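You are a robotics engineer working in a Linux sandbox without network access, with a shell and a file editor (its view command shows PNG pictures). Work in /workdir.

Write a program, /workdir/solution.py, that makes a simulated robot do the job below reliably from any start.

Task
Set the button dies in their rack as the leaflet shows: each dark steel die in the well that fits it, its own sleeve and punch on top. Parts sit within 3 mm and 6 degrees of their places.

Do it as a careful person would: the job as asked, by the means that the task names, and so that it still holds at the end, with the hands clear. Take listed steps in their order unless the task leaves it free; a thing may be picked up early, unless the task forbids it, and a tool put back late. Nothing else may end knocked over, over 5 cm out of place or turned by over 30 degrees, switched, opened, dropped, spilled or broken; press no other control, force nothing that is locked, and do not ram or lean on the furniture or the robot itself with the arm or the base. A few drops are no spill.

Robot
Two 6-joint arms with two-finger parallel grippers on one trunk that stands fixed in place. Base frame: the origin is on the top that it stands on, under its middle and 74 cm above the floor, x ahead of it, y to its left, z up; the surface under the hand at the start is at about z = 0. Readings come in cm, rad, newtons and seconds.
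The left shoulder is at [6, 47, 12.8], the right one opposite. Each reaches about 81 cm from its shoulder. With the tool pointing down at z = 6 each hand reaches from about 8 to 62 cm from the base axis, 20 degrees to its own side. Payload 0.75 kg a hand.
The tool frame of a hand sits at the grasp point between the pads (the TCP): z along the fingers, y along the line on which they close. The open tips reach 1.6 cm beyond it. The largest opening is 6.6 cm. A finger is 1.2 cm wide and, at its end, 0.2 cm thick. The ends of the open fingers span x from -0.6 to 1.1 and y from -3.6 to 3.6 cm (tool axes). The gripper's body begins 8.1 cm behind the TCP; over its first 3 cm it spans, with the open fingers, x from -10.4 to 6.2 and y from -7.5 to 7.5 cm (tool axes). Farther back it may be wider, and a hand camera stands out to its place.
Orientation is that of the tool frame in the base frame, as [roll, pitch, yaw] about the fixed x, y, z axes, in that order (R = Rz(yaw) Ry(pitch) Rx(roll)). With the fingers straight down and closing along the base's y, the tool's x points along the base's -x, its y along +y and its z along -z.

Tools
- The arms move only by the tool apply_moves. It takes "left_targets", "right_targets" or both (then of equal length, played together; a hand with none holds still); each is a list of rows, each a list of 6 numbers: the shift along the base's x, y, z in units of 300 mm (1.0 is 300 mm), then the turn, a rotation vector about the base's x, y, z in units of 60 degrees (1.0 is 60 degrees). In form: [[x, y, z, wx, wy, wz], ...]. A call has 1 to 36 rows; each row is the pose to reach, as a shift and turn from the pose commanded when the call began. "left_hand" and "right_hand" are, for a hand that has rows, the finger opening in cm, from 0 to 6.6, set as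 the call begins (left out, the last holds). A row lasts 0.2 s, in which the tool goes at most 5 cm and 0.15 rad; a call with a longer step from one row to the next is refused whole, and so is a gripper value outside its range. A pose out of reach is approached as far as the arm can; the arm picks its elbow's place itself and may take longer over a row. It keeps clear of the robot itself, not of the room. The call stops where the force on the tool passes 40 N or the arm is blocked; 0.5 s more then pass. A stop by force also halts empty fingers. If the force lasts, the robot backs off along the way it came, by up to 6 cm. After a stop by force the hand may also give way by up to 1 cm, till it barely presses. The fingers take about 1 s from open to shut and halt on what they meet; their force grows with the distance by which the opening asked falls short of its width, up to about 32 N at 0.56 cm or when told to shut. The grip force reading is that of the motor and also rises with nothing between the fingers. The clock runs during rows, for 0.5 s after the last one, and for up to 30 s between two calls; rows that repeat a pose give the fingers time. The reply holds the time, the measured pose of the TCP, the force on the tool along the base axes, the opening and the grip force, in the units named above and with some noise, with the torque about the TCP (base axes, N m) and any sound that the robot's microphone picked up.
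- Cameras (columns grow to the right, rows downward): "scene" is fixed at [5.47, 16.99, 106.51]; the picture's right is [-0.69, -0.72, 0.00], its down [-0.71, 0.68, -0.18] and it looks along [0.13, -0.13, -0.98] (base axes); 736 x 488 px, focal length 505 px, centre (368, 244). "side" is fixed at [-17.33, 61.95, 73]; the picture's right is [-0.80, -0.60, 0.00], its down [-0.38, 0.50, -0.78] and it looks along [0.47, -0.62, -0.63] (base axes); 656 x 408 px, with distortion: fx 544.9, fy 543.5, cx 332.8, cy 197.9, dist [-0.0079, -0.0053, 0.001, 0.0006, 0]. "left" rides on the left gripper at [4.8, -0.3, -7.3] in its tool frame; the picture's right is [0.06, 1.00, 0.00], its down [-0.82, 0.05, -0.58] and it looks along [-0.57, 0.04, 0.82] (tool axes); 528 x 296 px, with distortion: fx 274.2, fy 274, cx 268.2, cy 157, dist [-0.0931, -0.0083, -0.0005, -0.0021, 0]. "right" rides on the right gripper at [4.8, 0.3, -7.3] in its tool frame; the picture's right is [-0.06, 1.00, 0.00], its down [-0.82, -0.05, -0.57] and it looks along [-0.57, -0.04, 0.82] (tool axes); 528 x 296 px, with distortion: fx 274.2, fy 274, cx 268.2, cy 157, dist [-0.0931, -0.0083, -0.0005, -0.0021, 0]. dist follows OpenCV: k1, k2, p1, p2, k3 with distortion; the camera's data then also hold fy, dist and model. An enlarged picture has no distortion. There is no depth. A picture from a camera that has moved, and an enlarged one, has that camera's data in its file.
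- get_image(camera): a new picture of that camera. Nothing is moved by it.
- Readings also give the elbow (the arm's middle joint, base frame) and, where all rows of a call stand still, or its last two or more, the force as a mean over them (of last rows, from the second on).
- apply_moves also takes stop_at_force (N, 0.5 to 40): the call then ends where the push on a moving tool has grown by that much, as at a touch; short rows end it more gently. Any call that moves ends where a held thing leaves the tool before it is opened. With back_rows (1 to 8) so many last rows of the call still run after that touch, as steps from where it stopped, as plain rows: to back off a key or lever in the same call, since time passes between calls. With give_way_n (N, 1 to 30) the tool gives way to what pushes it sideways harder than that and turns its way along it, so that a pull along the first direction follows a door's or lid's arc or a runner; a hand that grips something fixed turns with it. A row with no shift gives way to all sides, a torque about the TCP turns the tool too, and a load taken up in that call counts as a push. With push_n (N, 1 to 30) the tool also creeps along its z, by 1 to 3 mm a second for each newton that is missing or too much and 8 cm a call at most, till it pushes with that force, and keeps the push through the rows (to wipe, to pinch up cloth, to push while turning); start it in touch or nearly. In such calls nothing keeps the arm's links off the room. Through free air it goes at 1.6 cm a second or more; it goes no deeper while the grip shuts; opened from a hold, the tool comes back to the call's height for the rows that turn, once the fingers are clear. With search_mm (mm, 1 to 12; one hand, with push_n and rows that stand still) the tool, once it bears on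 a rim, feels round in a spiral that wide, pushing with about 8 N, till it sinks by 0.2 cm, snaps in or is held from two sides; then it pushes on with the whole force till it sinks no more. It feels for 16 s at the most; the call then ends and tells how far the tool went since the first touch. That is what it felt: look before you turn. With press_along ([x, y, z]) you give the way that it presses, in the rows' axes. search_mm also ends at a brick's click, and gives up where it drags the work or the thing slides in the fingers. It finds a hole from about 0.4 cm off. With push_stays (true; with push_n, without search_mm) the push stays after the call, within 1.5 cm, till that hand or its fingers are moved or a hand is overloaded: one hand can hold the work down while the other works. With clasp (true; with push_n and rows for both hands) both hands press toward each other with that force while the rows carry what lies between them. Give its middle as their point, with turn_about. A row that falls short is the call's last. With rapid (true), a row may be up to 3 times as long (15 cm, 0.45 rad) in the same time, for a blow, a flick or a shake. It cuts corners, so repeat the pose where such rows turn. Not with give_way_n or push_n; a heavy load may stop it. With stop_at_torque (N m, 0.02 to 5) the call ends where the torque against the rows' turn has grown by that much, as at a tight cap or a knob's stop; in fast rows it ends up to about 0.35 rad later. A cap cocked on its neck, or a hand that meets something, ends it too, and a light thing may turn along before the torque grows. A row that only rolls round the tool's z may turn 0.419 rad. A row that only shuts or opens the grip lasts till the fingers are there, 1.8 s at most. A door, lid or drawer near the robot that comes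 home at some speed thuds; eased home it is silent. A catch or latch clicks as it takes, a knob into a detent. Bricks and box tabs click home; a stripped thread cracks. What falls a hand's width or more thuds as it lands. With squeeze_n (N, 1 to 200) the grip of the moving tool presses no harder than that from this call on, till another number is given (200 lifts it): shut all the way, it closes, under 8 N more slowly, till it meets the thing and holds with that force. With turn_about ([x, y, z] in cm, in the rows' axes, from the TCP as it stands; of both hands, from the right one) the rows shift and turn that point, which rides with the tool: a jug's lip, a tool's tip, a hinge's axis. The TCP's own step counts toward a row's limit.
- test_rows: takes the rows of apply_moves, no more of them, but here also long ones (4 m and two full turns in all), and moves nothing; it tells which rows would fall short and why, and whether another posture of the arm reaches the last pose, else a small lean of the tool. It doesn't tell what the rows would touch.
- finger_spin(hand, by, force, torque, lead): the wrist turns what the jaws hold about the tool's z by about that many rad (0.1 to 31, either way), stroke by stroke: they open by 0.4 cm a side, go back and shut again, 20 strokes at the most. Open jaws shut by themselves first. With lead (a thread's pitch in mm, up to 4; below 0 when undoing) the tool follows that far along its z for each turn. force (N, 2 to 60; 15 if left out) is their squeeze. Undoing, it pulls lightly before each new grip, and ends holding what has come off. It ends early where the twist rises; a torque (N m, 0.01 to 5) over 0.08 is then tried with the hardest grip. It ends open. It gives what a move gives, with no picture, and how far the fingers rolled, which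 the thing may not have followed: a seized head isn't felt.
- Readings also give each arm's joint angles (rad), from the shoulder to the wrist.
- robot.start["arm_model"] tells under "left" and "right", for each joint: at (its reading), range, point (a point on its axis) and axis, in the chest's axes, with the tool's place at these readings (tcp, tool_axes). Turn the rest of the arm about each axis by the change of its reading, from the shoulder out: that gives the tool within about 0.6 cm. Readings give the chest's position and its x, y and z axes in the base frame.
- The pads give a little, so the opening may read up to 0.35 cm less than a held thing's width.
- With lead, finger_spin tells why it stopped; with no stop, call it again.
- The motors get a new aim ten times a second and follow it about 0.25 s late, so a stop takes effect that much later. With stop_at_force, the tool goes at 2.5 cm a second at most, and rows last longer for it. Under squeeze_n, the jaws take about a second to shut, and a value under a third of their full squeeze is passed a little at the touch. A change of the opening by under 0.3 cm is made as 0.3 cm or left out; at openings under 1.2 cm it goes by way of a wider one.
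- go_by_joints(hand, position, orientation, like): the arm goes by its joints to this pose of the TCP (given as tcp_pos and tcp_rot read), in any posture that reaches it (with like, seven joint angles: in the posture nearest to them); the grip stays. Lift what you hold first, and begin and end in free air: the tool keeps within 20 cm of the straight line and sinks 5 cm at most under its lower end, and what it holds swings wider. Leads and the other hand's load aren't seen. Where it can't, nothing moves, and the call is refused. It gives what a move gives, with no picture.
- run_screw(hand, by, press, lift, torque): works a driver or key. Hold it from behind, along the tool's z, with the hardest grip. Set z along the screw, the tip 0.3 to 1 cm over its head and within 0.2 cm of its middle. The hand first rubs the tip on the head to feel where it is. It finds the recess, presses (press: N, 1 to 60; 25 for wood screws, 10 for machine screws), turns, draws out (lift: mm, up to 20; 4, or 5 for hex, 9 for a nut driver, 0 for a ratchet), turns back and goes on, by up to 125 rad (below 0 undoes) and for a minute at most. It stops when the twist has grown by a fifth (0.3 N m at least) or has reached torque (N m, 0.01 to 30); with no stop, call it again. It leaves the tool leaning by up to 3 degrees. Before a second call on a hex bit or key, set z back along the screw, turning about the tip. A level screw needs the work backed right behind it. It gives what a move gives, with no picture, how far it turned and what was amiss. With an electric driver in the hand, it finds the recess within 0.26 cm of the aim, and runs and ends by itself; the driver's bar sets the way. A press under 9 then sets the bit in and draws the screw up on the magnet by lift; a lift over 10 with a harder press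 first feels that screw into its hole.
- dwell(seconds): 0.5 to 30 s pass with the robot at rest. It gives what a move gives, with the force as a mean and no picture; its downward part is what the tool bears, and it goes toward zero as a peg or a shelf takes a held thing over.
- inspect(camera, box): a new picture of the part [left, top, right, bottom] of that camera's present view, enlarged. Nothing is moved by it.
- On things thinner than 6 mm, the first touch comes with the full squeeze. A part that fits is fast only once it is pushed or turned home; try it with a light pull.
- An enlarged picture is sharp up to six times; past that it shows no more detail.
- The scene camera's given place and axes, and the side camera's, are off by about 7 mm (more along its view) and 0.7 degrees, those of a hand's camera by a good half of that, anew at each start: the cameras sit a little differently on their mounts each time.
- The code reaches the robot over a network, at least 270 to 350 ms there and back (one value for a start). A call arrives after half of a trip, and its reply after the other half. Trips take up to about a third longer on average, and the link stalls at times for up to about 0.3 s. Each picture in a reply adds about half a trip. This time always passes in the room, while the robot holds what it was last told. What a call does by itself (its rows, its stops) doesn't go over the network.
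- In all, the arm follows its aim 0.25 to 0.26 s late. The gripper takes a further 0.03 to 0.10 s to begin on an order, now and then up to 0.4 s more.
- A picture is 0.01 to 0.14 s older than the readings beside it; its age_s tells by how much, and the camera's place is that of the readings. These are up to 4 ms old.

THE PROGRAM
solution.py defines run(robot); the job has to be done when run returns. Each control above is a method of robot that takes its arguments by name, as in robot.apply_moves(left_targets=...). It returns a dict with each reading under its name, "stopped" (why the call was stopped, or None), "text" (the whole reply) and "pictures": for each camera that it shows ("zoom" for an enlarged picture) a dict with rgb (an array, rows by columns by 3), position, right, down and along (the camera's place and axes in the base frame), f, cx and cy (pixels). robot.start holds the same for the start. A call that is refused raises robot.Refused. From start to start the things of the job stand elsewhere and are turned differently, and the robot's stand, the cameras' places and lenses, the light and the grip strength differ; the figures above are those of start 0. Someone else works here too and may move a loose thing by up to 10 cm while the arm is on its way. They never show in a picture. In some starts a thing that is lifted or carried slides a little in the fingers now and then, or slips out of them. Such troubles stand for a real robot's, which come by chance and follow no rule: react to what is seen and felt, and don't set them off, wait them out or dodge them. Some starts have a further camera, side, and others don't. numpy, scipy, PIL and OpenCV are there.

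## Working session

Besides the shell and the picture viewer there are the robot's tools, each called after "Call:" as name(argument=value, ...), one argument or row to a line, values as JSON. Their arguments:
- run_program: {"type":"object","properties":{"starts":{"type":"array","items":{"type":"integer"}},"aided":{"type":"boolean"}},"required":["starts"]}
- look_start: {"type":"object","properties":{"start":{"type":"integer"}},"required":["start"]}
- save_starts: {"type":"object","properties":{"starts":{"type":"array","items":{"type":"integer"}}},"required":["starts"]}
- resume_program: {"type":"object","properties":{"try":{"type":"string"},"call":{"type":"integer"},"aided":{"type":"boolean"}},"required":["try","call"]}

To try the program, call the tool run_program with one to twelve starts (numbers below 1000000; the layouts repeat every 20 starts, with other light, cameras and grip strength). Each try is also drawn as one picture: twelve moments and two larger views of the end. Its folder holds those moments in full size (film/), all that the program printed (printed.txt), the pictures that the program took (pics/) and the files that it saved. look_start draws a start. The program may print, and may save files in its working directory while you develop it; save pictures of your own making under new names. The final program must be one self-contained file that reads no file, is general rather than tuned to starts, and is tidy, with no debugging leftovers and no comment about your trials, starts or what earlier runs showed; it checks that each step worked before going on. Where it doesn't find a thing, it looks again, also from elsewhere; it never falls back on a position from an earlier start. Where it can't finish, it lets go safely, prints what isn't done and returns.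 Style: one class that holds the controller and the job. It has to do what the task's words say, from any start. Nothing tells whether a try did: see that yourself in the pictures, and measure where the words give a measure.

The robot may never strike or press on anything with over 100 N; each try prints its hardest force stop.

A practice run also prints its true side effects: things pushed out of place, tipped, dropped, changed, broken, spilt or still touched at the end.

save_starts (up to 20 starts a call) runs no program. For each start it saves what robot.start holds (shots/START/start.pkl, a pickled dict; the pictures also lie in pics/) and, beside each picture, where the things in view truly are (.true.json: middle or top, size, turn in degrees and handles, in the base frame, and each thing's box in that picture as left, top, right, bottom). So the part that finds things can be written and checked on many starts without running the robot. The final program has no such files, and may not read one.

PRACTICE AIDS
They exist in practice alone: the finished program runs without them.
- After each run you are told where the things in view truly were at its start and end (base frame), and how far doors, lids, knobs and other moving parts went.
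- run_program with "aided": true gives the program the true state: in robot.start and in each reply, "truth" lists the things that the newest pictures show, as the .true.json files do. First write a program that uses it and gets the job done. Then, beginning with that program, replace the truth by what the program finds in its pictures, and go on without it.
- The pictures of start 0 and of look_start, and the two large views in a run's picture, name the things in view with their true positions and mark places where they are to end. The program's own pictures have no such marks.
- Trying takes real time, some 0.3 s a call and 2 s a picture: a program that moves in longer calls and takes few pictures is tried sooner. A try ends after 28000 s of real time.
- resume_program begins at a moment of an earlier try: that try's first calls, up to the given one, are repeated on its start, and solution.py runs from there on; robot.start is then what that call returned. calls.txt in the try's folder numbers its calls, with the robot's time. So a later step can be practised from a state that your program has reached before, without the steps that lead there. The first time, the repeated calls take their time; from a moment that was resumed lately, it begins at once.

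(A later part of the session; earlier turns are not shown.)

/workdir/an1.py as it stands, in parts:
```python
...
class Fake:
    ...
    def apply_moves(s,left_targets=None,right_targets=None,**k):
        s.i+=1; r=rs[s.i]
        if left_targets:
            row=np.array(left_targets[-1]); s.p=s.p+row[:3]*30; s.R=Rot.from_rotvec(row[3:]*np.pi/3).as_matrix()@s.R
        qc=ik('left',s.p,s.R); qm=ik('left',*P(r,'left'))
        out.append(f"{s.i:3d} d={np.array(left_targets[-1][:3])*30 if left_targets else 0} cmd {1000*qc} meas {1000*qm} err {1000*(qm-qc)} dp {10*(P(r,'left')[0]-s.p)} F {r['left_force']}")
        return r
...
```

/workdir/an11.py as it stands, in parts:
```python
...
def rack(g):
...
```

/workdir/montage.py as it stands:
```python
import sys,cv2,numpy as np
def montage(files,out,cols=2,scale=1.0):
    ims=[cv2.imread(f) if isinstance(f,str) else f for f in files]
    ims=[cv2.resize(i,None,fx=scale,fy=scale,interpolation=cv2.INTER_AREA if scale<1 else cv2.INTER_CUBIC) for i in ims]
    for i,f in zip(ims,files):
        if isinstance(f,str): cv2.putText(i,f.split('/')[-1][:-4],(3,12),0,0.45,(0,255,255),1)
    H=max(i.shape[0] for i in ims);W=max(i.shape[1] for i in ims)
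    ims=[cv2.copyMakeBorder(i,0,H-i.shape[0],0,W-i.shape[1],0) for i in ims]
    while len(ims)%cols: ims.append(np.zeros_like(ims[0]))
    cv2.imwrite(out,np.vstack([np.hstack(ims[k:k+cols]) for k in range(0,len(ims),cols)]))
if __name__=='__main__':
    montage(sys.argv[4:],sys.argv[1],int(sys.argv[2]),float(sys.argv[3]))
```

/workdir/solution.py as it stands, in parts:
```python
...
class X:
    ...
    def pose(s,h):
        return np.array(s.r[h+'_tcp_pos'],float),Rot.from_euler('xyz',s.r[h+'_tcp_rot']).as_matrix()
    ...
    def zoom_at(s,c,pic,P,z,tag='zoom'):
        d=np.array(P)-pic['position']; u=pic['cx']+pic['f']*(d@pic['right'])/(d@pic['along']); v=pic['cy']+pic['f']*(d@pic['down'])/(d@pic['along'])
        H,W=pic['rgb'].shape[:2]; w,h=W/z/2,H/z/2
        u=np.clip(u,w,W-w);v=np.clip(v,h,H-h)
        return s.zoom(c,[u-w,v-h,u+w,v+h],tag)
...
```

```bash
mkdir -p /workdir/dev; cd /workdir/dev; cat > a_geo.py <<'E'
"""Sets five button dies, their sleeves and their punches in the rack. Lengths are in cm."""
from types import SimpleNamespace as Record

import cv2
import numpy as np
from scipy.optimize import linear_sum_assignment
from scipy.spatial.transform import Rotation

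X, Y, Z = np.eye(3)
SIDE = {"left": 1, "right": -1}

# The arm: link lengths, and how far each joint lags behind its command through friction.
SHOULDER = np.array([6.0, 47.0, 12.8])
UPPER_ARM, ELBOW_SET, FOREARM, WRIST = np.hypot(30, 5.955), np.arctan2(5.955, 30), 30.0, 19.97
LAG = np.array([3.2, 13, 8, 2.5, 4.3, 4]) / 1000
OPEN, TIP, PAD_X = 6.6, 1.6, 0.35

# The set.
SIZES = ("tiny", "small", "medium", "large", "giant")
KINDS = ("die", "sleeve", "punch")
RADIUS = np.array([1.3, 1.55, 1.8, 2.05, 2.3])
HEIGHT = {"die": 3.3, "sleeve": 2.4, "punch": 2.8}
MAT_TOP, RACK_TOP, WELL_DEPTH = 1.2, 3.4, 1.2
WELLS = np.array([[0.6, y, 0.0] for y in (11.4, 6.75, 1.6, -4.05, -10.2)])


def unit(v):
    return v / np.maximum(np.linalg.norm(v, axis=-1, keepdims=True), 1e-9)


def turn(vector):
    return cv2.Rodrigues(np.asarray(vector, float))[0]


def turn_of(matrix):
    return Rotation.from_matrix(matrix).as_rotvec()


def rot_y(a):
    c, s = np.cos(a), np.sin(a)
    return np.array([[c, 0, s], [0, 1, 0], [-s, 0, c]])


def rot_z(a):
    c, s = np.cos(a), np.sin(a)
    return np.array([[c, -s, 0], [s, c, 0], [0, 0, 1]])


def down(yaw=0.0, tilt=0.0):
    """Tool axes with the fingers down; a positive tilt swings them toward the camera's side."""
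    return rot_z(yaw) @ np.diag([-1.0, 1, -1]) @ rot_y(tilt)


def frame_about(axis):
    """Some axes whose z is the given one."""
    x = unit(np.cross(Y if abs(axis[1]) < 0.9 else X, axis))
    return np.column_stack([x, np.cross(axis, x), axis])


def forward(hand, q):
    s = SIDE[hand]
    base = rot_z(-s * q[0])
    fore = base @ rot_y(q[1] + q[2])
    tool = fore @ rot_z(-s * q[3]) @ rot_y(q[4]) @ rot_z(-s * q[5])
    elbow = SHOULDER * [1, s, 1] + (base @ rot_y(q[1] + ELBOW_SET))[:, 2] * UPPER_ARM
    return elbow + fore[:, 2] * FOREARM + tool[:, 2] * WRIST, tool


def inverse(hand, p, R):
    s = SIDE[hand]
    w = p - R[:, 2] * WRIST - SHOULDER * [1, s, 1]
    heading = np.arctan2(w[1], w[0])
    bend = np.arccos(np.clip((w @ w - UPPER_ARM ** 2 - FOREARM ** 2) / (2 * UPPER_ARM * FOREARM), -1, 1))
    lean = np.arctan2(np.hypot(w[0], w[1]), w[2]) - np.arctan2(FOREARM * np.sin(bend), UPPER_ARM + FOREARM * np.cos(bend))
    M = (rot_z(heading) @ rot_y(lean + bend)).T @ R
    return np.array([-s * heading, lean - ELBOW_SET, bend + ELBOW_SET, -s * np.arctan2(M[1, 2], M[0, 2]),
                     np.arccos(np.clip(M[2, 2], -1, 1)), -s * np.arctan2(M[2, 1], -M[2, 0])])


def jacobian(hand, q):
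    p, R = forward(hand, q)
    moved = [forward(hand, q + 1e-5 * e) for e in np.eye(6)]
    return np.array([np.r_[p1 - p, turn_of(R1 @ R.T)] for p1, R1 in moved]).T / 1e-5
E
cat > b_vis.py <<'E'


def make_view(picture):
    u, _, vt = np.linalg.svd(np.array([picture["right"], picture["down"], picture["along"]], float))
    rgb = picture["rgb"].astype(np.float32)
    return Record(eye=np.array(picture["position"], float), axes=u @ vt, f=picture["f"], rgb=rgb,
                  centre=np.array([picture["cx"], picture["cy"]]) - 0.5, mask=None, maps={},
                  img=cv2.GaussianBlur(np.log(rgb + 0.25 * np.median(rgb) + 3), (0, 0), 0.7))


def project(view, points):
    d = (np.asarray(points, float) - view.eye) @ view.axes.T
    return d[..., :2] / np.maximum(d[..., 2:], 0.5) * view.f + view.centre


def on_plane(view, pixels, z):
    d = (np.asarray(pixels, float) - view.centre) / view.f
    ray = d @ view.axes[:2] + view.axes[2]
    return view.eye + ray * (z - view.eye[2]) / ray[..., 2:]


def in_sight(view, points):
    """Which points lie inside the picture and not behind the fingers."""
    uv = project(view, points)
    h, w = view.rgb.shape[:2]
    ok = ((uv > 2) & (uv < [w - 3, h - 3])).all(-1) & ((points - view.eye) @ view.axes[2] > 2)
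    if view.mask is not None:
        ok[ok] = ~view.mask[uv[ok, 1].astype(int), uv[ok, 0].astype(int)]
    return ok


def normals(view, points, tangents):
    uv = project(view, points)
    t = unit(project(view, points + 0.01 * tangents) - uv)
    return uv, np.stack([-t[:, 1], t[:, 0]], 1)


def probe(view, uv, n, reach):
    """Places and strengths of the picture's edges on short lines across the expected ones."""
    k = np.arange(-reach - 1.5, reach + 1.51, 0.5)
    grid = (uv[:, None] + k[None, :, None] * n[:, None]).astype(np.float32)
    along = np.stack([n[:, 1], -n[:, 0]], 1)[:, None].astype(np.float32)
    profile = sum(cv2.remap(view.img, grid + j * along, None, cv2.INTER_LINEAR, borderMode=cv2.BORDER_REPLICATE)
                  for j in (-1.5, 0, 1.5)) / 3
    g = np.linalg.norm(profile[:, 3:] - profile[:, :-3], axis=2)
    a, b, c = g[:, :-2], g[:, 1:-1], g[:, 2:]
    place = k[1:-4] + 0.75 + 0.25 * np.clip((a - c) / np.minimum(a - 2 * b + c, -1e-6), -1, 1)
    return place, np.where((b >= a) & (b > c), b * b / (b * b + 0.1 ** 2), 0)


def edge_maps(view, blur):
    """Edge strength for eight directions."""
    if blur not in view.maps:
        img = cv2.GaussianBlur(view.img, (0, 0), 0.7)
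        gx, gy = cv2.Sobel(img, -1, 1, 0) / 4, cv2.Sobel(img, -1, 0, 1) / 4
        xx, xy, yy = (gx * gx).sum(2), (gx * gy).sum(2), (gy * gy).sum(2)
        maps = []
        for a in np.arange(8) * np.pi / 8:
            c, s = float(np.cos(a)), float(np.sin(a))
            g = np.maximum(3 * (xx * c * c + 2 * xy * c * s + yy * s * s) - 2 * (xx + yy), 0)
            maps.append(cv2.GaussianBlur(cv2.dilate(g / (g + 0.08 ** 2), np.ones((3, 3))), (0, 0), blur))
        view.maps[blur] = np.array(maps)
    return view.maps[blur]


def best_shifts(view, points, tangents, reach, blur, count):
    """The shifts across the line of sight, of up to reach, that lay the model best on the picture's edges."""
    scale = view.f / np.median((points - view.eye) @ view.axes[2])
    r = int(min(reach * scale, 150)) + 1
    uv, n = normals(view, points, tangents)
    maps = np.pad(edge_maps(view, blur), ((0, 0), (r, r), (r, r)))
    total = np.zeros((2 * r + 1, 2 * r + 1), np.float32)
    bins = np.round(np.arctan2(n[:, 1], n[:, 0]) / (np.pi / 8)).astype(int) % 8
    for j, (u, v) in zip(bins, np.round(uv).astype(int)):
        total += maps[j, v:v + 2 * r + 1, u:u + 2 * r + 1]
    peaks = np.argwhere(total == cv2.dilate(total, np.ones((9, 9))))
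    peaks = peaks[np.argsort(-total[peaks[:, 0], peaks[:, 1]])[:count]]
    return (peaks[:, ::-1] - r) @ view.axes[:2] / scale


def refine(views, edges, R, t, prior, widths):
    """Moves a model's pose onto the edges in the views; prior is (R, t, information matrix)."""
    fit = Record(R=R, t=t, score=0.0, count=0, info=prior[2])
    for width in widths:
        rows = []
        for view in views:
            points, tangents = edges(view, fit.R, fit.t)
            if len(points) >= 8:
                uv, n = normals(view, points, tangents)
                d = (points - view.eye) @ view.axes.T
                m = (n @ view.axes[:2] - (n * d[:, :2]).sum(1, keepdims=True) / d[:, 2:] * view.axes[2]) * view.f / d[:, 2:]
                rows.append((np.hstack([m, np.cross(points - fit.t, m)]), *probe(view, uv, n, int(3 * width) + 2)))
        if not rows:
            fit.score = 0.0
            break
        J, place, strength = (np.vstack(r) for r in zip(*rows))
        off = np.r_[fit.t - prior[1], turn_of(fit.R @ prior[0].T)]
        step = np.zeros(6)
        for _ in range(4):
            match = strength * np.exp(-0.5 * ((place - (J @ step)[:, None]) / width) ** 2)
            total = match.sum(1)
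            weight = total / (total + 0.15) / (6 * width ** 2)
            fit.info = J.T @ (J * weight[:, None]) + prior[2]
            step = np.linalg.solve(fit.info, J.T @ (weight * (match * place).sum(1) / (total + 1e-9)) - prior[2] @ off)
        fit.t, fit.R = fit.t + step[:3], turn(step[3:]) @ fit.R
        fit.score, fit.count = match.max(1).mean(), len(J)
    return fit


def locate(view, edges, R, t, spread, reach, tries=3, start=6.0):
    """Searches for a model near a pose. spread: how far each of its six coordinates may be off."""
    prior = (R, t, np.diag(1 / np.square(spread)) if np.ndim(spread) == 1 else spread)
    points, tangents = edges(view, R, t)
    if len(points) < 8:
        return Record(R=R, t=t, score=0.0, count=0, info=prior[2])
    widths = [w for w in (8, 6, 4.5, 3, 2, 1.5, 1, 1) if w <= start]
    shifts = best_shifts(view, points, tangents, reach, min(start / 2, 3.0), tries) if reach else [np.zeros(3)]
    return max((refine([view], edges, R, t + s, prior, widths) for s in shifts), key=lambda fit: fit.score)


def line(a, b, step):
    a, b = np.array(a, float), np.array(b, float)
    n = max(2, int(np.linalg.norm(b - a) / step))
    return a + (np.arange(n)[:, None] + 0.5) / n * (b - a), np.tile(unit(b - a), (n, 1))


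def circle(centre, radius, n=40):
    a = np.arange(n) * 2 * np.pi / n
    return centre + radius * np.stack([np.cos(a), np.sin(a), 0 * a], 1), np.stack([-np.sin(a), np.cos(a), 0 * a], 1)


def rectangle(x0, x1, y, z):
    corners = [[x0, -y, z], [x0, y, z], [x1, y, z], [x1, -y, z]]
    return [line(corners[k - 1], corners[k], 0.45) for k in range(4)]


def joined(pieces):
    return np.vstack([p[0] for p in pieces]), np.vstack([p[1] for p in pieces])


def finger_edges(width):
    """The outline of the finger ends, in tool axes, as the hand's camera sees it."""
    pieces = []
    for s in (-1, 1):
        y = width / 2
        pieces += [line([0.88, s * y, TIP], [-0.13, s * y, TIP], 0.08),
                   line([-0.13, s * y, TIP], [-1.15, s * (y + 0.273), -1.4], 0.12),
                   line([0.88, s * (y + 0.15), TIP], [1.28, s * (y + 1.03), -0.4], 0.1)]
    return joined(pieces)


def finger_mask(view, p, R, width):
    mask = np.zeros(view.rgb.shape[:2], np.uint8)
    blade = [[0.88, 0.15, TIP], [0.88, 0, TIP], [-0.13, 0, TIP], [-2.2, 0.55, -4.5], [-3, 3, -4.5], [1.7, 2, -2.6]]
    root = [[-3.2, 0.6, -7], [-2.2, 0.55, -4.5], [1.2, 0.4, -3], [1.2, 4.2, -3], [-3, 5, -7]]
    for s in (-1, 1):
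        for corners in (blade, root):
            uv = project(view, ((np.array(corners) + Y * width / 2) * [1, s, 1]) @ R.T + p)
            cv2.fillConvexPoly(mask, cv2.convexHull(np.round(uv).astype(np.int32)), 1)
    return cv2.dilate(mask, np.ones((7, 7))) > 0


RACK_EDGES = joined([circle(w - Z * z, r + extra, 36) for w, r in zip(WELLS, RADIUS)
                     for extra, z in ((0.2, 0), (0.05, 0.19), (0.05, 1.23))]
                    + rectangle(-3.83, -2.4, 14.02, 0.02) + rectangle(-4, 4, 14.2, -0.16) + rectangle(-4.28, 4.28, 14.4, -1.5))


def under_rack_top(points, eye):
    """Which points, in the rack's axes, its wooden block hides from the eye."""
    hidden = np.zeros(len(points), bool)
    for z, extra, edge in ((-0.19, 0.0, 0.1), (0.0, 0.13, -0.25)):
        q = points + (eye - points) * ((z - points[:, 2]) / (eye[2] - points[:, 2]))[:, None]
        in_well = (np.linalg.norm(q[:, None, :2] - WELLS[:, :2], axis=2) < RADIUS + extra).any(1)
        hidden |= (points[:, 2] < z - 0.02) & (np.abs(q[:, :2]) < [4 + edge, 14.2 + edge]).all(1) & ~in_well
    return hidden
E
cat > x_exp.py <<'E'

import pickle
np.set_printoptions(precision=2,suppress=True,linewidth=200)
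NEAR=[130,40,400,190]; WIDE=[40,0,488,250]; FULL=[0,0,528,296]
def rack_edges(view,R,t):
    P,T=RACK_EDGES; W=P@R.T+t; ok=in_sight(view,W)&~under_rack_top(P,R.T@(view.eye-t)); return W[ok],T[ok]@R.T
class E:
    def __init__(s,robot):
        s.robot=robot; s.r=robot.start; s.log=[]; s.truth={}; s.note(robot.start)
        s.cmd={h:(s.read(h)[0],down(0)) for h in SIDE}; s.b={h:np.zeros(6) for h in SIDE}
        s.dq={h:np.zeros(6) for h in SIDE}; s.cov={h:np.diag(np.radians([.5,.5,.6,2,2,2])**2) for h in SIDE}
        s.eye={h:np.array([4.77,-.3*g,-7.3]) for h,g in SIDE.items()}
        s.axes={h:np.array([[0.06*g,.9982,0],[-.8165,.049*g,-.5752],[-.5742,.0345*g,.818]]) for h,g in SIDE.items()}
        s.rack=np.array(s.truth['die rack']['centre'][:2]+[3.4])
    def note(s,r):
        for t in r.get('truth') or []: s.truth[t['name']]=t
    def read(s,h): return np.array(s.r[h+'_tcp_pos'],float),Rotation.from_euler('xyz',s.r[h+'_tcp_rot']).as_matrix()
    def tool(s,h): return forward(h,inverse(h,*s.read(h))+s.dq[h])
    def go(s,h,p,R,step=2.5,hold=0,show=False,**k):
        p=np.array(p,float); p0,R0=s.tool(h); q0=inverse(h,*s.read(h)); pc,Rc=s.cmd[h]
        lead=np.clip((inverse(h,pc,Rc)+s.b[h]-q0)/LAG,-1,1); w=turn_of(R@R0.T)
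        n=int(max(1,np.ceil(np.linalg.norm(p-p0)/step),np.ceil(np.linalg.norm(w)/0.1))); rows=[]; qp=q0
        for i in range(1,n+1):
            q=inverse(h,p0+(p-p0)*i/n,turn(w*i/n)@R0)-s.dq[h]; lead=np.clip(lead+(q-qp)/0.0013,-1,1); qp=q
            c=forward(h,q-s.b[h]+LAG*lead); rows.append([float(v) for v in np.r_[(c[0]-pc)/30,turn_of(c[1]@Rc.T)/(np.pi/3)]])
        r=s.r=s.robot.apply_moves(**{h+'_targets':rows+rows[-1:]*hold},**k)
        s.cmd[h]=c; q1=inverse(h,*s.read(h)); b0=s.b[h].copy()
        if r['stopped']: s.cmd[h]=s.read(h); s.b[h]*=0
        else:
            e=q1-inverse(h,*c); moved=(np.abs(q1-q0)>0.003)&(np.abs(lead)>0.99)&(np.sign(q1-q0)==np.sign(lead))
            s.b[h]=np.where(moved,s.b[h]+0.7*(e+LAG*lead-s.b[h]),np.clip(s.b[h],e-LAG,e+LAG))
        s.log.append(dict(tag='go',h=h,q0=q0,q1=q1,aim=q,qc=inverse(h,*c),n=n,b=b0,r={k:v for k,v in r.items() if k not in('text','pictures')}))
        p1,R1=s.tool(h)
        if show or r['stopped']: print('  ',h,r['time_s'],p1,'err',p1-p,np.degrees(turn_of(R1@R.T)),'F',r[h+'_force'],r[h+'_width'],r[h+'_grip_force'],r['stopped'] or '')
        return p1-p
    def reach(s,h,p,R,tol=0.1,n=3,**k):
        for i in range(n):
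            if np.abs(s.go(h,p,R,**k)).max()<tol: break
    def grip(s,h,w,n=2,**k):
        p0=s.tool(h)[0]; r=s.r=s.robot.apply_moves(**{h+'_targets':[[0]*6]*n,h+'_hand':w},**k)
        s.log.append(dict(tag='grip',h=h,r={k:v for k,v in r.items() if k not in('text','pictures')}))
        print('   grip',w,r[h+'_width'],r[h+'_grip_force'],s.tool(h)[0]-p0,r[h+'_force'],r['stopped'] or '')
    def look(s,h,box,tag,**k):
        r=s.robot.inspect(camera=h,box=box); s.note(r); v=make_view(r['pictures']['zoom']); p,R=s.tool(h)
        v.eye=p+R@s.eye[h]; v.axes=s.axes[h]@R.T; v.mask=finger_mask(v,p,R,s.r[h+'_width'])
        s.log.append(dict(tag=tag,h=h,pic=r['pictures']['zoom'],eye=v.eye,axes=v.axes,p=p,R=R,width=s.r[h+'_width'],truth=dict(s.truth),**k)); return v
    def mount(s,h):
        vs=[]
        for w in(2.0,OPEN):
            s.grip(h,w); v=s.look(h,NEAR,'finger'); v.eye=s.eye[h]; v.axes=s.axes[h]; v.mask=None; v.width=s.r[h+'_width']; vs.append(v)
        def edges(v,R,t):
            P,T=finger_edges(v.width); P=P@R.T+t; ok=in_sight(v,P); return P[ok],T[ok]@R.T
        sp=np.r_[[.4]*3,[.003]*3]
        f=max((locate(vs[1],edges,np.eye(3),s.axes[h][2]*d,sp,1.2) for d in(-.5,0,.5)),key=lambda f:f.score)
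        f=refine(vs,edges,f.R,f.t,(np.eye(3),np.zeros(3),np.diag(sp**-2)),(3,2,1.5,1))
        s.eye[h]=f.R.T@(s.eye[h]-f.t); s.axes[h]=s.axes[h]@f.R; print('mount',h,f.t,f.score)
    def calib(s,h):
        v=s.look(h,WIDE,'rack'); f=locate(v,rack_edges,np.eye(3),s.rack,np.r_[[1.]*3,[.06]*3],2.5,4,8)
        p,R=s.tool(h); e=np.r_[f.R.T@(p-f.t)+s.rack-p,turn_of(f.R.T)]; J=jacobian(h,inverse(h,p,R))
        N=np.diag(np.r_[[.05]*3,[.006]*3]**2); K=s.cov[h]@J.T@np.linalg.inv(J@s.cov[h]@J.T+N)
        s.dq[h]=s.dq[h]+K@e; s.cov[h]=s.cov[h]-K@J@s.cov[h]; print('calib',h,round(f.score,2),e[:3],np.degrees(e[3:]),np.degrees(s.dq[h]))
    def setup(s,h):
        g=SIDE[h]; s.go(h,s.rack+[0.6,8*g,10],down(0)); s.mount(h)
        for dy,yaw in((8,0),(10,-1.57)):
            s.reach(h,s.rack+[0.6,dy*g,8],down(g*yaw),.3); s.calib(h)
    def T(s,name):
        t=s.truth[name]; return np.array(t['centre']),t['tilt']
    def save(s): pickle.dump(s.log,open('log.pkl','wb'))
def tname(k,i): return SIZES[i]+{'die':' button die','sleeve':' die sleeve','punch':' die punch'}[k]
E
cat > r1.py <<'E'
GRIP={'die':1.3,'sleeve':1.0,'punch':1.7}; SEAT={'die':2.2,'sleeve':4.6,'punch':5.6}; ENTRY={'die':3.4,'sleeve':5.5,'punch':7.0}
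def run(robot):
    s=E(robot)
    try:
        s.go('right',[30,-45,25],down(0)); s.setup('left'); s.go('left',[30,45,25],down(0)); s.setup('right')
        last='right'
        for h,k,i,yaw,offs in(('right','die',4,0.8,[(0,0)]),('right','die',1,0.8,[(.35,0),(0,.25),(0,0)]),('left','die',0,-1.57,[(0,-.35),(-.25,0),(0,0)]),('left','sleeve',1,0,[(.35,0),(0,.25),(0.15,0)]),('left','sleeve',0,-1.57,[(0,0)]),('right','punch',1,1.2,[(0,.35),(.25,0),(0,0.1)])):
            g=SIDE[h]; nm=tname(k,i); print(nm)
            if h!=last: s.go(last,[30,45*SIDE[last],25],down(0)); last=h
            c=s.T(nm)[0]; foot=np.r_[c[:2],1.2]; R=down(yaw); r=RADIUS[i]-.2*(k=='punch')
            p=foot+Z*(GRIP[k]+TIP)-R[:,0]*PAD_X
            s.go(h,np.r_[s.tool(h)[0][:2],14],s.tool(h)[1]); s.go(h,np.r_[p[:2],14],R,**{h+'_hand':min(OPEN,2*r+2)}); s.reach(h,p+Z*4,R); s.look(h,NEAR,'above',part=(k,i))
            s.go(h,p,R,.8,show=True); s.reach(h,p,R); s.look(h,NEAR,'around',part=(k,i))
            s.grip(h,0,squeeze_n=20); s.look(h,NEAR,'shut',part=(k,i))
            s.go(h,p+Z*8,R,1.5,show=True); v=s.look(h,NEAR,'held',part=(k,i)); pp,RR=s.tool(h); print('   in hand',RR.T@(s.T(nm)[0]-pp),s.T(nm)[1])
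            R=down(-g*1.57); w=s.rack+WELLS[i]; top=np.r_[w[:2],ENTRY[k]+GRIP[k]+TIP]-R[:,0]*PAD_X
            s.go(h,top+Z*4,R); s.reach(h,top+Z*1.5,R); s.look(h,WIDE,'over',part=(k,i)); s.look(h,NEAR,'over',part=(k,i))
            want=np.r_[w[:2],ENTRY[k]+HEIGHT[k]/2]; top=s.tool(h)[0]+want-s.T(nm)[0]; print('   over',s.T(nm)[0]-want,s.T(nm)[1])
            for o in offs:
                a=top+np.r_[o,0]; s.reach(h,a+Z*1,R); s.go(h,a+Z*.3,R,.25); s.look(h,NEAR,'near',part=(k,i)); print('  off',o,s.T(nm)[0]-want,s.T(nm)[1])
                b=s.b[h].copy()
                for d in(.3,.8):
                    s.go(h,a-Z*d,R,.2,show=True); s.b[h]=b.copy(); s.look(h,NEAR,'in',part=(k,i)); print('     ',d,s.T(nm)[0]-want,s.T(nm)[1])
            s.grip(h,min(OPEN,2*r+1.0)); s.go(h,s.tool(h)[0]+Z*4,R,1); s.look(h,WIDE,'after',part=(k,i)); print('   end',s.T(nm)[0]-want,s.truth[nm]['foot_top_z'],s.T(nm)[1],s.T('die rack'))
    finally: s.save()
E
cat a_geo.py b_vis.py x_exp.py r1.py > ../solution.py; python3 -c "import ast;ast.parse(open('../solution.py').read())"
```

```text
(no output)
```

Call:
run_program(
  starts=[0],
  aided=true,
)

```text
start 0: the program ran to its end; ended at 329 s after 263 calls; force stops 0; side effects: none; picture: runs/008_start0/film.png
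truly, at the start (base frame, cm): tiny button die middle [28.2, 15.7, 2.9], turned 60.0 degrees; tiny die sleeve middle [21.0, -1.6, 2.4], turned -63.0 degrees; tiny die punch middle [41.9, -23.5, 2.6], turned 84.0 degrees; small button die middle [31.0, -29.9, 2.9], turned -74.0 degrees; small die sleeve middle [27.7, 28.6, 2.4], turned 61.0 degrees; small die punch middle [37.3, -22.3, 2.6], turned -116.0 degrees; medium button die middle [21.2, 29.1, 2.9], turned -15.0 degrees; medium die sleeve middle [31.8, -35.5, 2.4], turned -69.0 degrees; medium die punch middle [41.9, 15.0, 2.6], turned -105.0 degrees; large button die middle [22.3, 16.8, 2.9], turned -168.0 degrees; large die sleeve middle [22.9, -27.8, 2.4], turned 113.0 degrees; large die punch middle [37.1, 38.0, 1.8], turned 176.0 degrees; giant button die middle [30.0, -21.4, 2.9], turned -90.0 degrees; giant die sleeve middle [34.2, 22.2, 2.4], turned -15.0 degrees; giant die punch middle [20.7, -19.7, 2.6], turned 87.0 degrees; die rack middle [30.0, -2.0, 2.3], turned -90.0 degrees
truly, at the end (base frame, cm): tiny button die middle [30.6, 9.4, 3.9], turned 58.0 degrees; tiny die sleeve middle [30.6, 9.3, 5.8], turned -55.0 degrees; tiny die punch middle [41.9, -23.5, 2.6], turned 84.0 degrees; small button die middle [30.6, 4.4, 4.3], turned -29.0 degrees; small die sleeve middle [45.1, 5.5, 1.5], turned -178.0 degrees; small die punch middle [41.9, 4.4, 2.5], turned -43.0 degrees; medium button die middle [21.2, 29.1, 2.9], turned -15.0 degrees; medium die sleeve middle [31.8, -35.5, 2.4], turned -69.0 degrees; medium die punch middle [41.9, 15.0, 2.6], turned -105.0 degrees; large button die middle [22.3, 16.8, 2.9], turned -168.0 degrees; large die sleeve middle [22.9, -27.8, 2.4], turned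 113.0 degrees; large die punch middle [37.1, 38.0, 1.8], turned 176.0 degrees; giant button die middle [30.6, -12.2, 3.9], turned -46.0 degrees; giant die sleeve middle [34.2, 22.2, 2.4], turned -15.0 degrees; giant die punch middle [20.7, -19.7, 2.6], turned 87.0 degrees; die rack middle [30.0, -2.0, 2.3], turned -90.0 degrees

      0.3 [0.   0.05 0.1 ] 13
   left 231.2 [30.7   4.34  7.57] err [-0.1  -0.08  0.42] [-0.27  0.07 -0.18] F [-0.2, -1.4, 10.9] 3.05 18.4 
      0.8 [ 0.   -0.05  0.1 ] 13
   grip 4.1 4.12 0.1 [ 0.01 -0.04  0.  ] [1.3, -3.9, 0.3] 
   end [14.5   0.75 -5.2 ] [-0.4, 3.5] 90 (array([30. , -2. ,  2.3]), 0)
tiny die sleeve
   left 244.3 [20.96 -2.    3.71] err [-0.04 -0.05 -0.09] [ 0.1  -0.14 -0.34] F [0.3, -1.3, 2.1] 4.62 0.0 
   grip 0 2.52 17.4 [ 0.11 -0.05  0.34] [-0.4, 1.1, 0.5] 
   left 251.6 [20.9  -2.02 11.73] err [-0.1  -0.07 -0.07] [-0.13  0.06  0.25] F [1.5, -1.6, -2.8] 2.52 17.6 
   in hand [ 0.53 -0.1   1.63] 0
   over [0.  0.1 1.1] 1
  off (0, 0) [-0.2 -0.1  0.3] 1
   left 262.4 [30.6  8.9  8.1] err [ 0.03  0.   -0.12] [ 0.07 -0.32 -0.27] F [0.4, -0.7, 2.1] 2.52 18.1 
      0.3 [ 0.   0.  -0.4] 1
   left 264.1 [30.66  8.9   7.62] err [ 0.09  0.   -0.09] [-0.15 -0.09  0.03] F [1.0, -2.0, 4.1] 2.52 17.3 
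      0.8 [ 0.   0.  -0.9] 0
   grip 3.6 3.61 0.1 [-0.03 -0.02  0.01] [-0.9, 1.2, -1.6] 
   end [ 0.   0.  -0.9] [4.6, 7.0] 0 (array([30. , -2. ,  2.3]), 0)
small die punch
   right 283.3 [ 37.26 -21.98   4.5 ] err [-0.17 -0.01  0.  ] [-0.02 -0.13  0.12] F [0.0, 0.3, 2.1] 4.73 0.1 
   grip 0 2.6 17.6 [0.03 0.01 0.02] [-2.3, -2.8, 0.6] 
   right 289.6 [ 37.53 -21.84  12.58] err [0.1  0.14 0.08] [ 0.16  0.05 -0.01] F [0.0, 1.0, -3.5] 2.6 17.7 
   in hand [0.29 0.02 1.88] 0
   over [ 0.   -0.15  0.9 ] 0
  off (0, 0.35) [0.1  0.15 0.2 ] 0
   right 304.3 [30.49  5.5   9.77] err [-0.13  0.1  -0.15] [-0.3   0.26 -0.18] F [2.2, 3.6, -1.5] 2.6 17.7 
      0.3 [-0.1   0.35 -0.6 ] 0
   right 306.3 [30.61  5.51  9.94] err [-0.01  0.11  0.52] [ 0.38 -0.26  0.28] F [5.7, 9.4, -0.1] 2.6 17.6 
      0.8 [ 0.1   0.45 -0.3 ] 1
  off (0.25, 0) [ 0.4  -0.05  0.1 ] 0
   right 313.3 [30.98  5.06  9.97] err [0.11 0.01 0.05] [-0.32  0.09  0.15] F [4.7, 10.7, 0.1] 2.6 17.5 
      0.3 [ 0.4  -0.05 -0.2 ] 0
   right 315.2 [30.93  5.22  9.43] err [0.06 0.17 0.01] [-0.32  0.08  0.17] F [5.2, 9.7, -1.3] 2.6 17.9 
      0.8 [ 0.4   0.15 -0.8 ] 0
  off (0, 0.1) [0.1  0.15 0.6 ] 1
   right 323.6 [30.74  5.12  9.42] err [ 0.12 -0.03 -0.5 ] [-0.32  0.02  0.2 ] F [3.2, 8.2, -1.2] 2.6 17.6 
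      0.3 [ 0.2   0.05 -0.7 ] 0
   right 325.1 [30.75  5.26  9.44] err [0.13 0.11 0.02] [-0.03 -0.09  0.14] F [4.5, 8.8, -0.3] 2.6 18.3 
      0.8 [ 0.2   0.15 -0.8 ] 0
   grip 3.7 3.7 0.0 [-0.02  0.07  0.54] [0.2, 0.2, 1.0] 
   end [11.3  -0.35 -5.9 ] [0.7, 4.3] 77 (array([30. , -2. ,  2.3]), 0)
```

```bash
cd /workdir; head -75 runs/008_start0/printed.txt
```

```text
   grip 2.0 1.96 0.1 [-0.   -0.02 -0.38] [1.6, -1.7, 0.0] 
   grip 6.6 6.61 0.1 [-0.04  0.01 -0.05] [1.4, -2.9, 2.0] 
mount left [-0.66 -0.47  0.41] 0.9358388502714079
calib left 0.81 [-0.06 -0.05 -0.03] [-0.84 -0.82  0.4 ] [ 0.18 -0.4   0.7  -0.21 -1.    0.61]
calib left 0.76 [0.13 0.03 0.12] [-0.82  1.27 -0.1 ] [-0.19 -0.39  0.57  0.49 -0.88  0.05]
   grip 2.0 2.02 0.0 [0.07 0.11 0.04] [-1.3, -2.7, -0.6] 
   grip 6.6 6.55 0.1 [-0.04  0.05 -0.01] [-1.0, -1.9, 0.6] 
mount right [ 0.05 -0.3   0.22] 0.9216669419482906
calib right 0.8 [ 0.18 -0.1  -0.08] [-0.71 -1.    0.02] [ 0.24  0.08  0.02 -1.16 -0.08  0.52]
calib right 0.77 [-0.03  0.    0.03] [-0.22 -0.27  0.  ] [ 0.33  0.07  0.01 -1.32 -0.05  0.65]
giant button die
   right 45.5 [ 30.18 -21.25   4.08] err [-0.06 -0.1  -0.02] [ 0.06 -0.07  0.43] F [-1.0, 1.2, 2.2] 6.55 0.0 
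   grip 0 4.56 18.4 [0.01 0.03 0.02] [-3.4, -3.3, 0.5] 
   right 51.6 [ 30.32 -21.07  11.92] err [ 0.08  0.08 -0.18] [-0.19  0.25  0.29] F [0.9, 0.2, -7.3] 4.56 19.2 
   in hand [0.45 0.   1.22] 0
   over [ 0.1  -0.1   1.55] 0
  off (0, 0) [-0.1   0.1   0.15] 0
   right 63.2 [ 30.65 -11.74   5.93] err [0.08 0.01 0.03] [ 0.09  0.16 -0.16] F [1.1, 1.2, -0.4] 4.56 18.9 
      0.3 [ 0.    0.   -0.35] 0
   right 65.2 [ 30.57 -11.74   5.47] err [0.01 0.02 0.07] [ 0.1   0.05 -0.2 ] F [1.5, -0.1, -1.5] 4.56 18.8 
      0.8 [ 0.    0.   -0.75] 0
   grip 5.6 5.57 0.0 [-0.06  0.03 -0.03] [0.6, -0.1, 1.0] 
   end [ 0.    0.   -1.15] [2.2, 5.5] 0 (array([30. , -2. ,  2.3]), 0)
small button die
   right 78.1 [ 31.1  -29.79   4.26] err [-0.15 -0.14  0.16] [-0.17 -0.16  0.36] F [0.2, -0.2, 1.9] 5.07 0.0 
   grip 0 3.05 18.2 [0.07 0.07 0.01] [-1.3, -1.1, -0.3] 
   right 84.3 [ 31.39 -29.56  12.25] err [0.14 0.09 0.15] [ 0.12 -0.22 -0.07] F [0.9, 0.8, -5.2] 3.05 17.9 
   in hand [0.52 0.04 1.25] 0
   over [ 0.1  -0.15  2.05] 1
  off (0.35, 0) [0.4  0.05 0.05] 0
   right 100.1 [30.96  5.25  6.17] err [ 0.05 -0.02  0.39] [ 0.03 -0.06 -0.31] F [-3.8, -7.7, 0.5] 3.05 17.9 
      0.3 [0.4  0.05 0.05] 0
   right 102.5 [30.96  5.29  6.14] err [0.05 0.02 0.86] [ 0.49 -0.28 -0.51] F [1.2, 2.5, 14.7] 3.05 18.5 
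      0.8 [ 0.4   0.05 -0.05] 1
  off (0, 0.25) [0.1  0.35 0.45] 1
   right 109.0 [30.63  5.47  6.02] err [ 0.07 -0.05  0.24] [ 0.21 -0.   -0.47] F [4.9, 9.8, 3.9] 3.05 17.9 
      0.3 [ 0.1   0.15 -0.15] 0
   right 111.3 [30.62  5.29  5.83] err [ 0.06 -0.23  0.55] [ 0.03  0.06 -0.34] F [-5.8, -14.0, 5.9] 3.05 17.8 
      0.8 [ 0.    0.05 -0.25] 4
  off (0, 0) [0.   0.05 0.25] 4
   right 118.1 [30.59  5.32  5.87] err [0.03 0.05 0.09] [0.08 0.06 0.12] F [5.1, 12.3, -1.4] 3.05 18.1 
      0.3 [ 0.    0.05 -0.25] 4
   right 120.0 [30.58  5.31  5.87] err [0.02 0.04 0.59] [ 0.6  -0.16  0.03] F [5.6, 10.5, 2.2] 3.05 18.3 
      0.8 [ 0.    0.05 -0.25] 5
   grip 4.1 4.14 0.0 [ 0.06  0.09 -0.13] [5.0, 10.1, 0.0] 
   end [ 0.   -0.35 -0.75] [2.1, 6.6] 20 (array([30. , -2. ,  2.3]), 0)
tiny button die
   left 140.2 [28.06 15.26  4.19] err [-0.14 -0.09  0.09] [ 0.22  0.14 -0.22] F [-0.5, -0.7, 2.1] 4.59 0.0 
   grip 0 2.49 17.8 [ 0.11  0.15 -0.13] [2.4, -2.3, 1.7] 
   left 146.6 [28.34 15.15 12.01] err [ 0.14 -0.2  -0.09] [0.07 0.07 0.36] F [0.0, -1.0, -5.1] 2.49 18.1 
   in hand [ 0.25 -0.04  1.01] 0
   over [ 0.   -0.1   1.65] 0
  off (0, -0.35) [ 0.1  -0.5   0.55] 1
   left 157.6 [30.55  8.86  6.09] err [-0.11  0.    0.21] [-0.15  0.09 -0.12] F [-0.3, 1.1, 5.2] 2.49 17.5 
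      0.3 [-0.1  -0.3  -0.05] 0
   left 160.0 [30.61  8.94  5.96] err [-0.05  0.08  0.58] [-0.15 -0.1  -0.3 ] F [-0.3, 2.9, 12.5] 2.52 18.7 
      0.8 [ 0.   -0.2  -0.15] 8
  off (-0.25, 0) [-0.2   0.1   0.45] 8
   left 166.9 [30.45  9.26  5.97] err [0.04 0.05 0.08] [ 0.25 -0.21  0.05] F [0.5, 0.6, 3.2] 2.52 18.7 
      0.3 [-0.2   0.1  -0.05] 8
   left 169.0 [30.66  9.36  5.32] err [ 0.25  0.16 -0.06] [ 0.2 -0.1  0.4] F [1.3, -1.1, 1.0] 2.52 18.7 
      0.8 [ 0.    0.2  -0.75] 8
  off (0, 0) [0.1  0.2  0.55] 8
   left 175.2 [30.55  9.2   6.01] err [-0.11 -0.01  0.12] [ 0.08 -0.09  0.16] F [0.8, -0.3, 1.3] 2.52 18.6 
      0.3 [-0.1   0.   -0.05] 8
   left 177.4 [30.71  9.33  5.52] err [0.05 0.12 0.14] [-0.03  0.08  0.17] F [0.6, -0.2, 0.6] 2.52 18.6 
      0.8 [ 0.    0.1  -0.55] 8
   grip 3.6 3.61 0.1 [-0.    0.02 -0.07] [-0.6, 0.6, 0.2] 
   end [ 0.    0.   -1.15] [2.2, 5.5] 0 (array([30. , -2. ,  2.3]), 0)
small die sleeve
   left 191.6 [27.83 28.64  3.85] err [-0.22  0.04  0.05] [ 0.15 -0.01 -0.12] F [1.6, -0.7, 1.5] 5.12 0.1 
   grip 0 3.02 18.4 [ 0.09 -0.03  0.02] [-1.9, 2.0, 0.8] 
   left 198.0 [28.22 28.52 11.99] err [ 0.17 -0.08  0.19] [-0.19 -0.25  0.1 ] F [1.4, -0.3, -3.6] 3.02 18.4 
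   in hand [ 0.42 -0.02  1.29] 1
   over [ 0.   -0.05  1.6 ] 1
```

```bash
cd /workdir; cat > show.py <<'E'
import pickle,sys,cv2
from montage import montage
def load(run): return pickle.load(open(f'/workdir/runs/{run}/log.pkl','rb'))
def bgr(e):
    im=e['pic']['rgb'][...,::-1].copy(); return im
if __name__=='__main__':
    L=[e for e in load(sys.argv[1]) if 'pic' in e]
    if len(sys.argv)==2: print([(i,e['tag']) for i,e in enumerate(L)])
    else:
        ims=[]
        for i in eval(sys.argv[2]):
            im=bgr(L[i]); cv2.putText(im,f"{i} {L[i]['tag']}",(3,14),0,.5,(0,255,255),1); ims.append(im)
        montage(ims,'/workdir/view/a.png',int(sys.argv[3]),float(sys.argv[4]))
E
python3 show.py 008_start0 | cut -c1-900; python3 show.py 008_start0 "[8,9,11,12,14,16,17,20,24,25,26,28,29,31,32,33]" 4 0.9
```

```text
[(0, 'finger'), (1, 'finger'), (2, 'rack'), (3, 'rack'), (4, 'finger'), (5, 'finger'), (6, 'rack'), (7, 'rack'), (8, 'above'), (9, 'around'), (10, 'shut'), (11, 'held'), (12, 'over'), (13, 'over'), (14, 'near'), (15, 'in'), (16, 'in'), (17, 'after'), (18, 'above'), (19, 'around'), (20, 'shut'), (21, 'held'), (22, 'over'), (23, 'over'), (24, 'near'), (25, 'in'), (26, 'in'), (27, 'near'), (28, 'in'), (29, 'in'), (30, 'near'), (31, 'in'), (32, 'in'), (33, 'after'), (34, 'above'), (35, 'around'), (36, 'shut'), (37, 'held'), (38, 'over'), (39, 'over'), (40, 'near'), (41, 'in'), (42, 'in'), (43, 'near'), (44, 'in'), (45, 'in'), (46, 'near'), (47, 'in'), (48, 'in'), (49, 'after'), (50, 'above'), (51, 'around'), (52, 'shut'), (53, 'held'), (54, 'over'), (55, 'over'), (56, 'near'), (57, 'in'), (58, 'in'), (59, 'near'), (60, 'in'), (61, 'in'), (62, 'near'), (63, 'in'), (64, 'in'), (65, 'after'), (
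```

View /workdir/view/a.png

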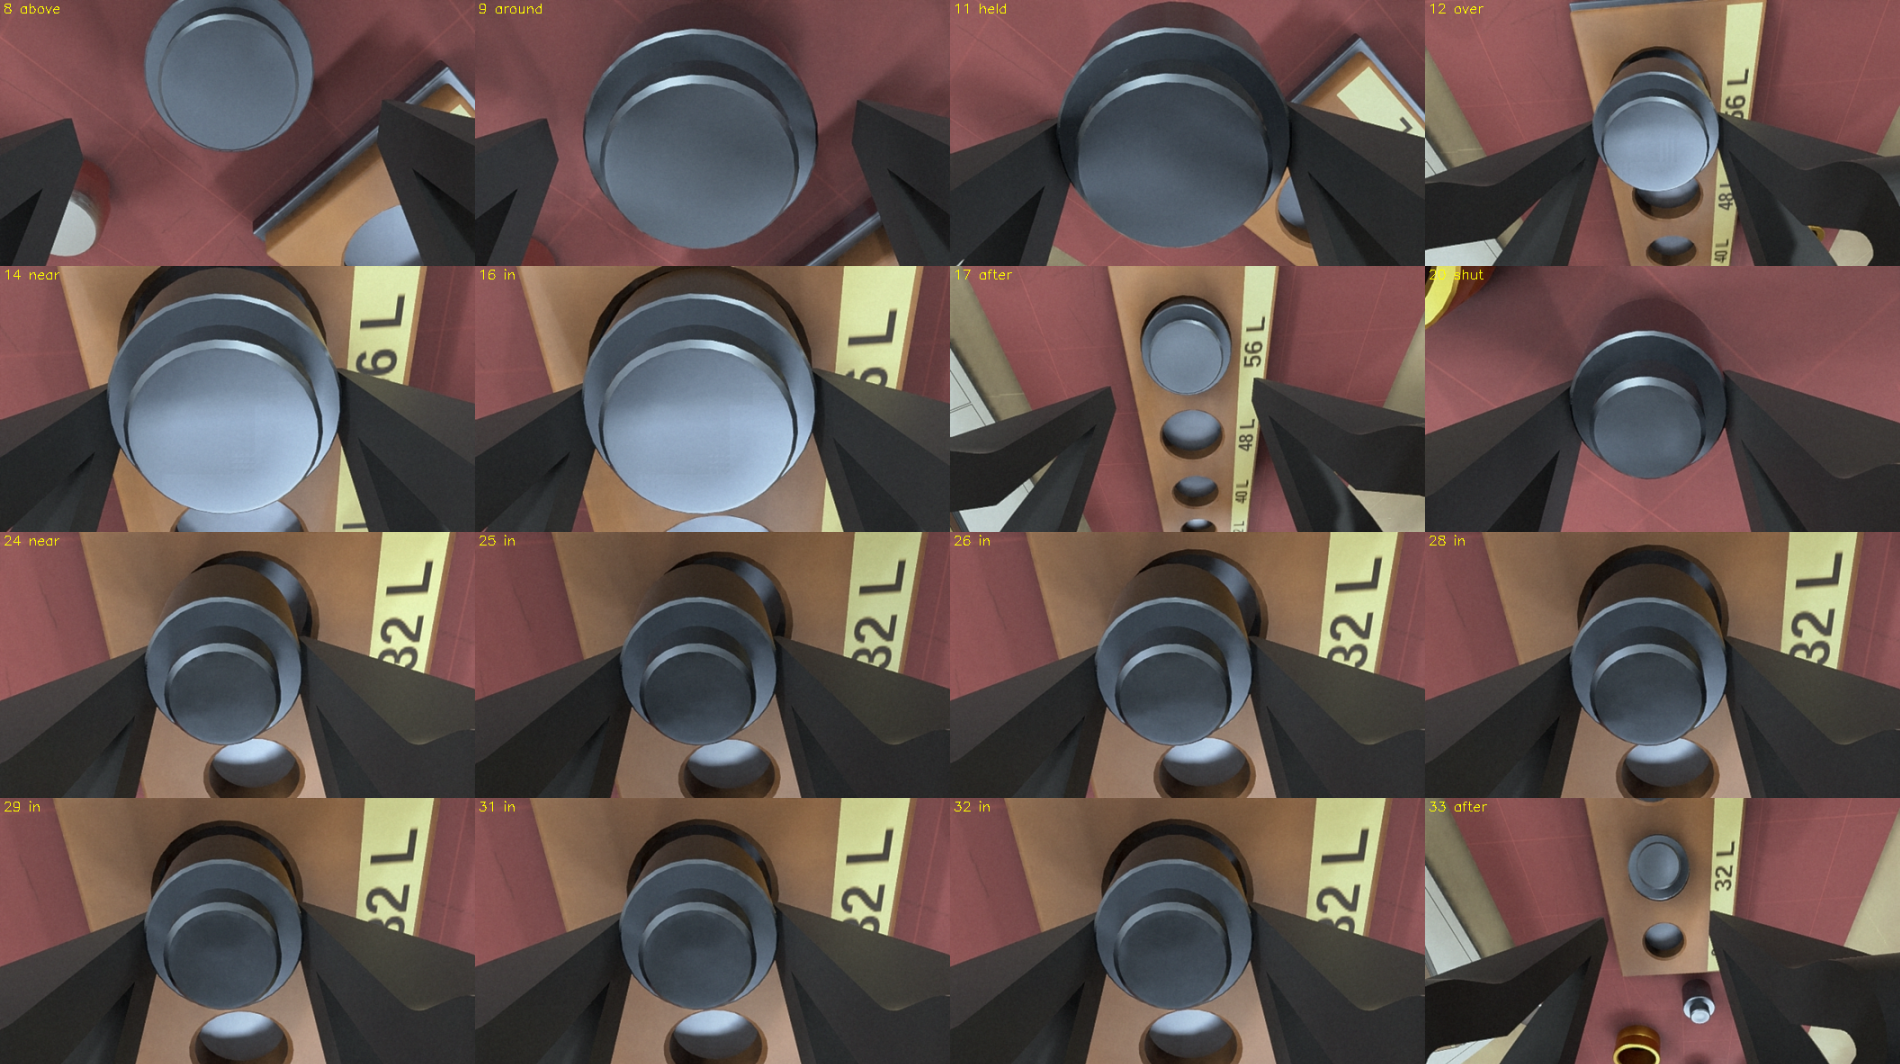

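```bash
cd /workdir/dev; cat > r2.py <<'E'
def run(robot):
    s=E(robot); rng=np.random.default_rng(1); rec=[]
    for h,g in SIDE.items():
        p=np.array([30,g*(4 if h=='left' else 12),9.]); R=down(-g*1.57)
        s.go(h,p,R); s.reach(h,p,R)
        qc=inverse(h,*s.cmd[h])
        def cmd(q,n=1,hold=0):
            nonlocal qc
            pc,Rc=s.cmd[h]; rows=[]
            for i in range(1,n+1):
                c=forward(h,qc+(q-qc)*i/n); rows.append([float(v) for v in np.r_[(c[0]-pc)/30,turn_of(c[1]@Rc.T)/(np.pi/3)]])
            s.r=robot.apply_moves(**{h+'_targets':rows+rows[-1:]*hold}); s.cmd[h]=c; qc=q
            rec.append((h,'m',s.r['time_s'],qc,inverse(h,*s.read(h)),n,hold,s.r[h+'_joint angles']))
        def dwell(t):
            s.r=robot.dwell(seconds=t); rec.append((h,'d',s.r['time_s'],qc,inverse(h,*s.read(h)),0,0,s.r[h+'_joint angles']))
        q0=qc.copy()
        for d in(1,-1):
            cmd(q0+d*np.array([.04,-.06,-.06,.05,.05,.05]),5)
            cmd(q0,3)
            for t in(.5,.5,1,3,8): dwell(t)
        # staircases, all joints together
        for d,n in((1,14),(-1,20),(1,20)):
            for i in range(n): cmd(qc+d*LAG*np.array([.3,.25,.25,.4,.3,.3])*[1,1,-1,1,1,1])
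        for j in range(5):
          for d,n in((1,8),(-1,8)):
            for i in range(n): cmd(qc+d*LAG*.5*np.eye(6)[j])
        s.go(h,[30,45*g,25],down(0))
    pickle.dump(rec,open('rec.pkl','wb'))
E
cat a_geo.py b_vis.py x_exp.py r2.py > ../solution.py
```

```text
(no output)
```

Call:
run_program(
  starts=[0],
  aided=true,
)

```text
start 0: the program ran to its end; ended at 391 s after 306 calls; force stops 0; side effects: none; picture: runs/009_start0/film.png
truly, at the start (base frame, cm): tiny button die middle [28.2, 15.7, 2.9], turned 60.0 degrees; tiny die sleeve middle [21.0, -1.6, 2.4], turned -63.0 degrees; tiny die punch middle [41.9, -23.5, 2.6], turned 84.0 degrees; small button die middle [31.0, -29.9, 2.9], turned -74.0 degrees; small die sleeve middle [27.7, 28.6, 2.4], turned 61.0 degrees; small die punch middle [37.3, -22.3, 2.6], turned -116.0 degrees; medium button die middle [21.2, 29.1, 2.9], turned -15.0 degrees; medium die sleeve middle [31.8, -35.5, 2.4], turned -69.0 degrees; medium die punch middle [41.9, 15.0, 2.6], turned -105.0 degrees; large button die middle [22.3, 16.8, 2.9], turned -168.0 degrees; large die sleeve middle [22.9, -27.8, 2.4], turned 113.0 degrees; large die punch middle [37.1, 38.0, 1.8], turned 176.0 degrees; giant button die middle [30.0, -21.4, 2.9], turned -90.0 degrees; giant die sleeve middle [34.2, 22.2, 2.4], turned -15.0 degrees; giant die punch middle [20.7, -19.7, 2.6], turned 87.0 degrees; die rack middle [30.0, -2.0, 2.3], turned -90.0 degrees
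truly, at the end (base frame, cm): tiny button die middle [28.2, 15.7, 2.9], turned 60.0 degrees; tiny die sleeve middle [21.0, -1.6, 2.4], turned -63.0 degrees; tiny die punch middle [41.9, -23.5, 2.6], turned 84.0 degrees; small button die middle [31.0, -29.9, 2.9], turned -74.0 degrees; small die sleeve middle [27.7, 28.6, 2.4], turned 61.0 degrees; small die punch middle [37.3, -22.3, 2.6], turned -116.0 degrees; medium button die middle [21.2, 29.1, 2.9], turned -15.0 degrees; medium die sleeve middle [31.8, -35.5, 2.4], turned -69.0 degrees; medium die punch middle [41.9, 15.0, 2.6], turned -105.0 degrees; large button die middle [22.3, 16.8, 2.9], turned -168.0 degrees; large die sleeve middle [22.9, -27.8, 2.4], turned 113.0 degrees; large die punch middle [37.1, 38.0, 1.8], turned 176.0 degrees; giant button die middle [30.0, -21.4, 2.9], turned -90.0 degrees; giant die sleeve middle [34.2, 22.2, 2.4], turned -15.0 degrees; giant die punch middle [20.7, -19.7, 2.6], turned 87.0 degrees; small t-shirt middle [33.8, -50.0, 3.2], its own corners (two of the hem, then the upper outer ends) [[24.0, -52.9, 0.6], [32.9, -54.2, 0.2], [40.9, -57.2, 0.3], [30.3, -40.6, 0.1]], the middle of its top edge [43.7, -46.5, 1.0], 23% lying open
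```

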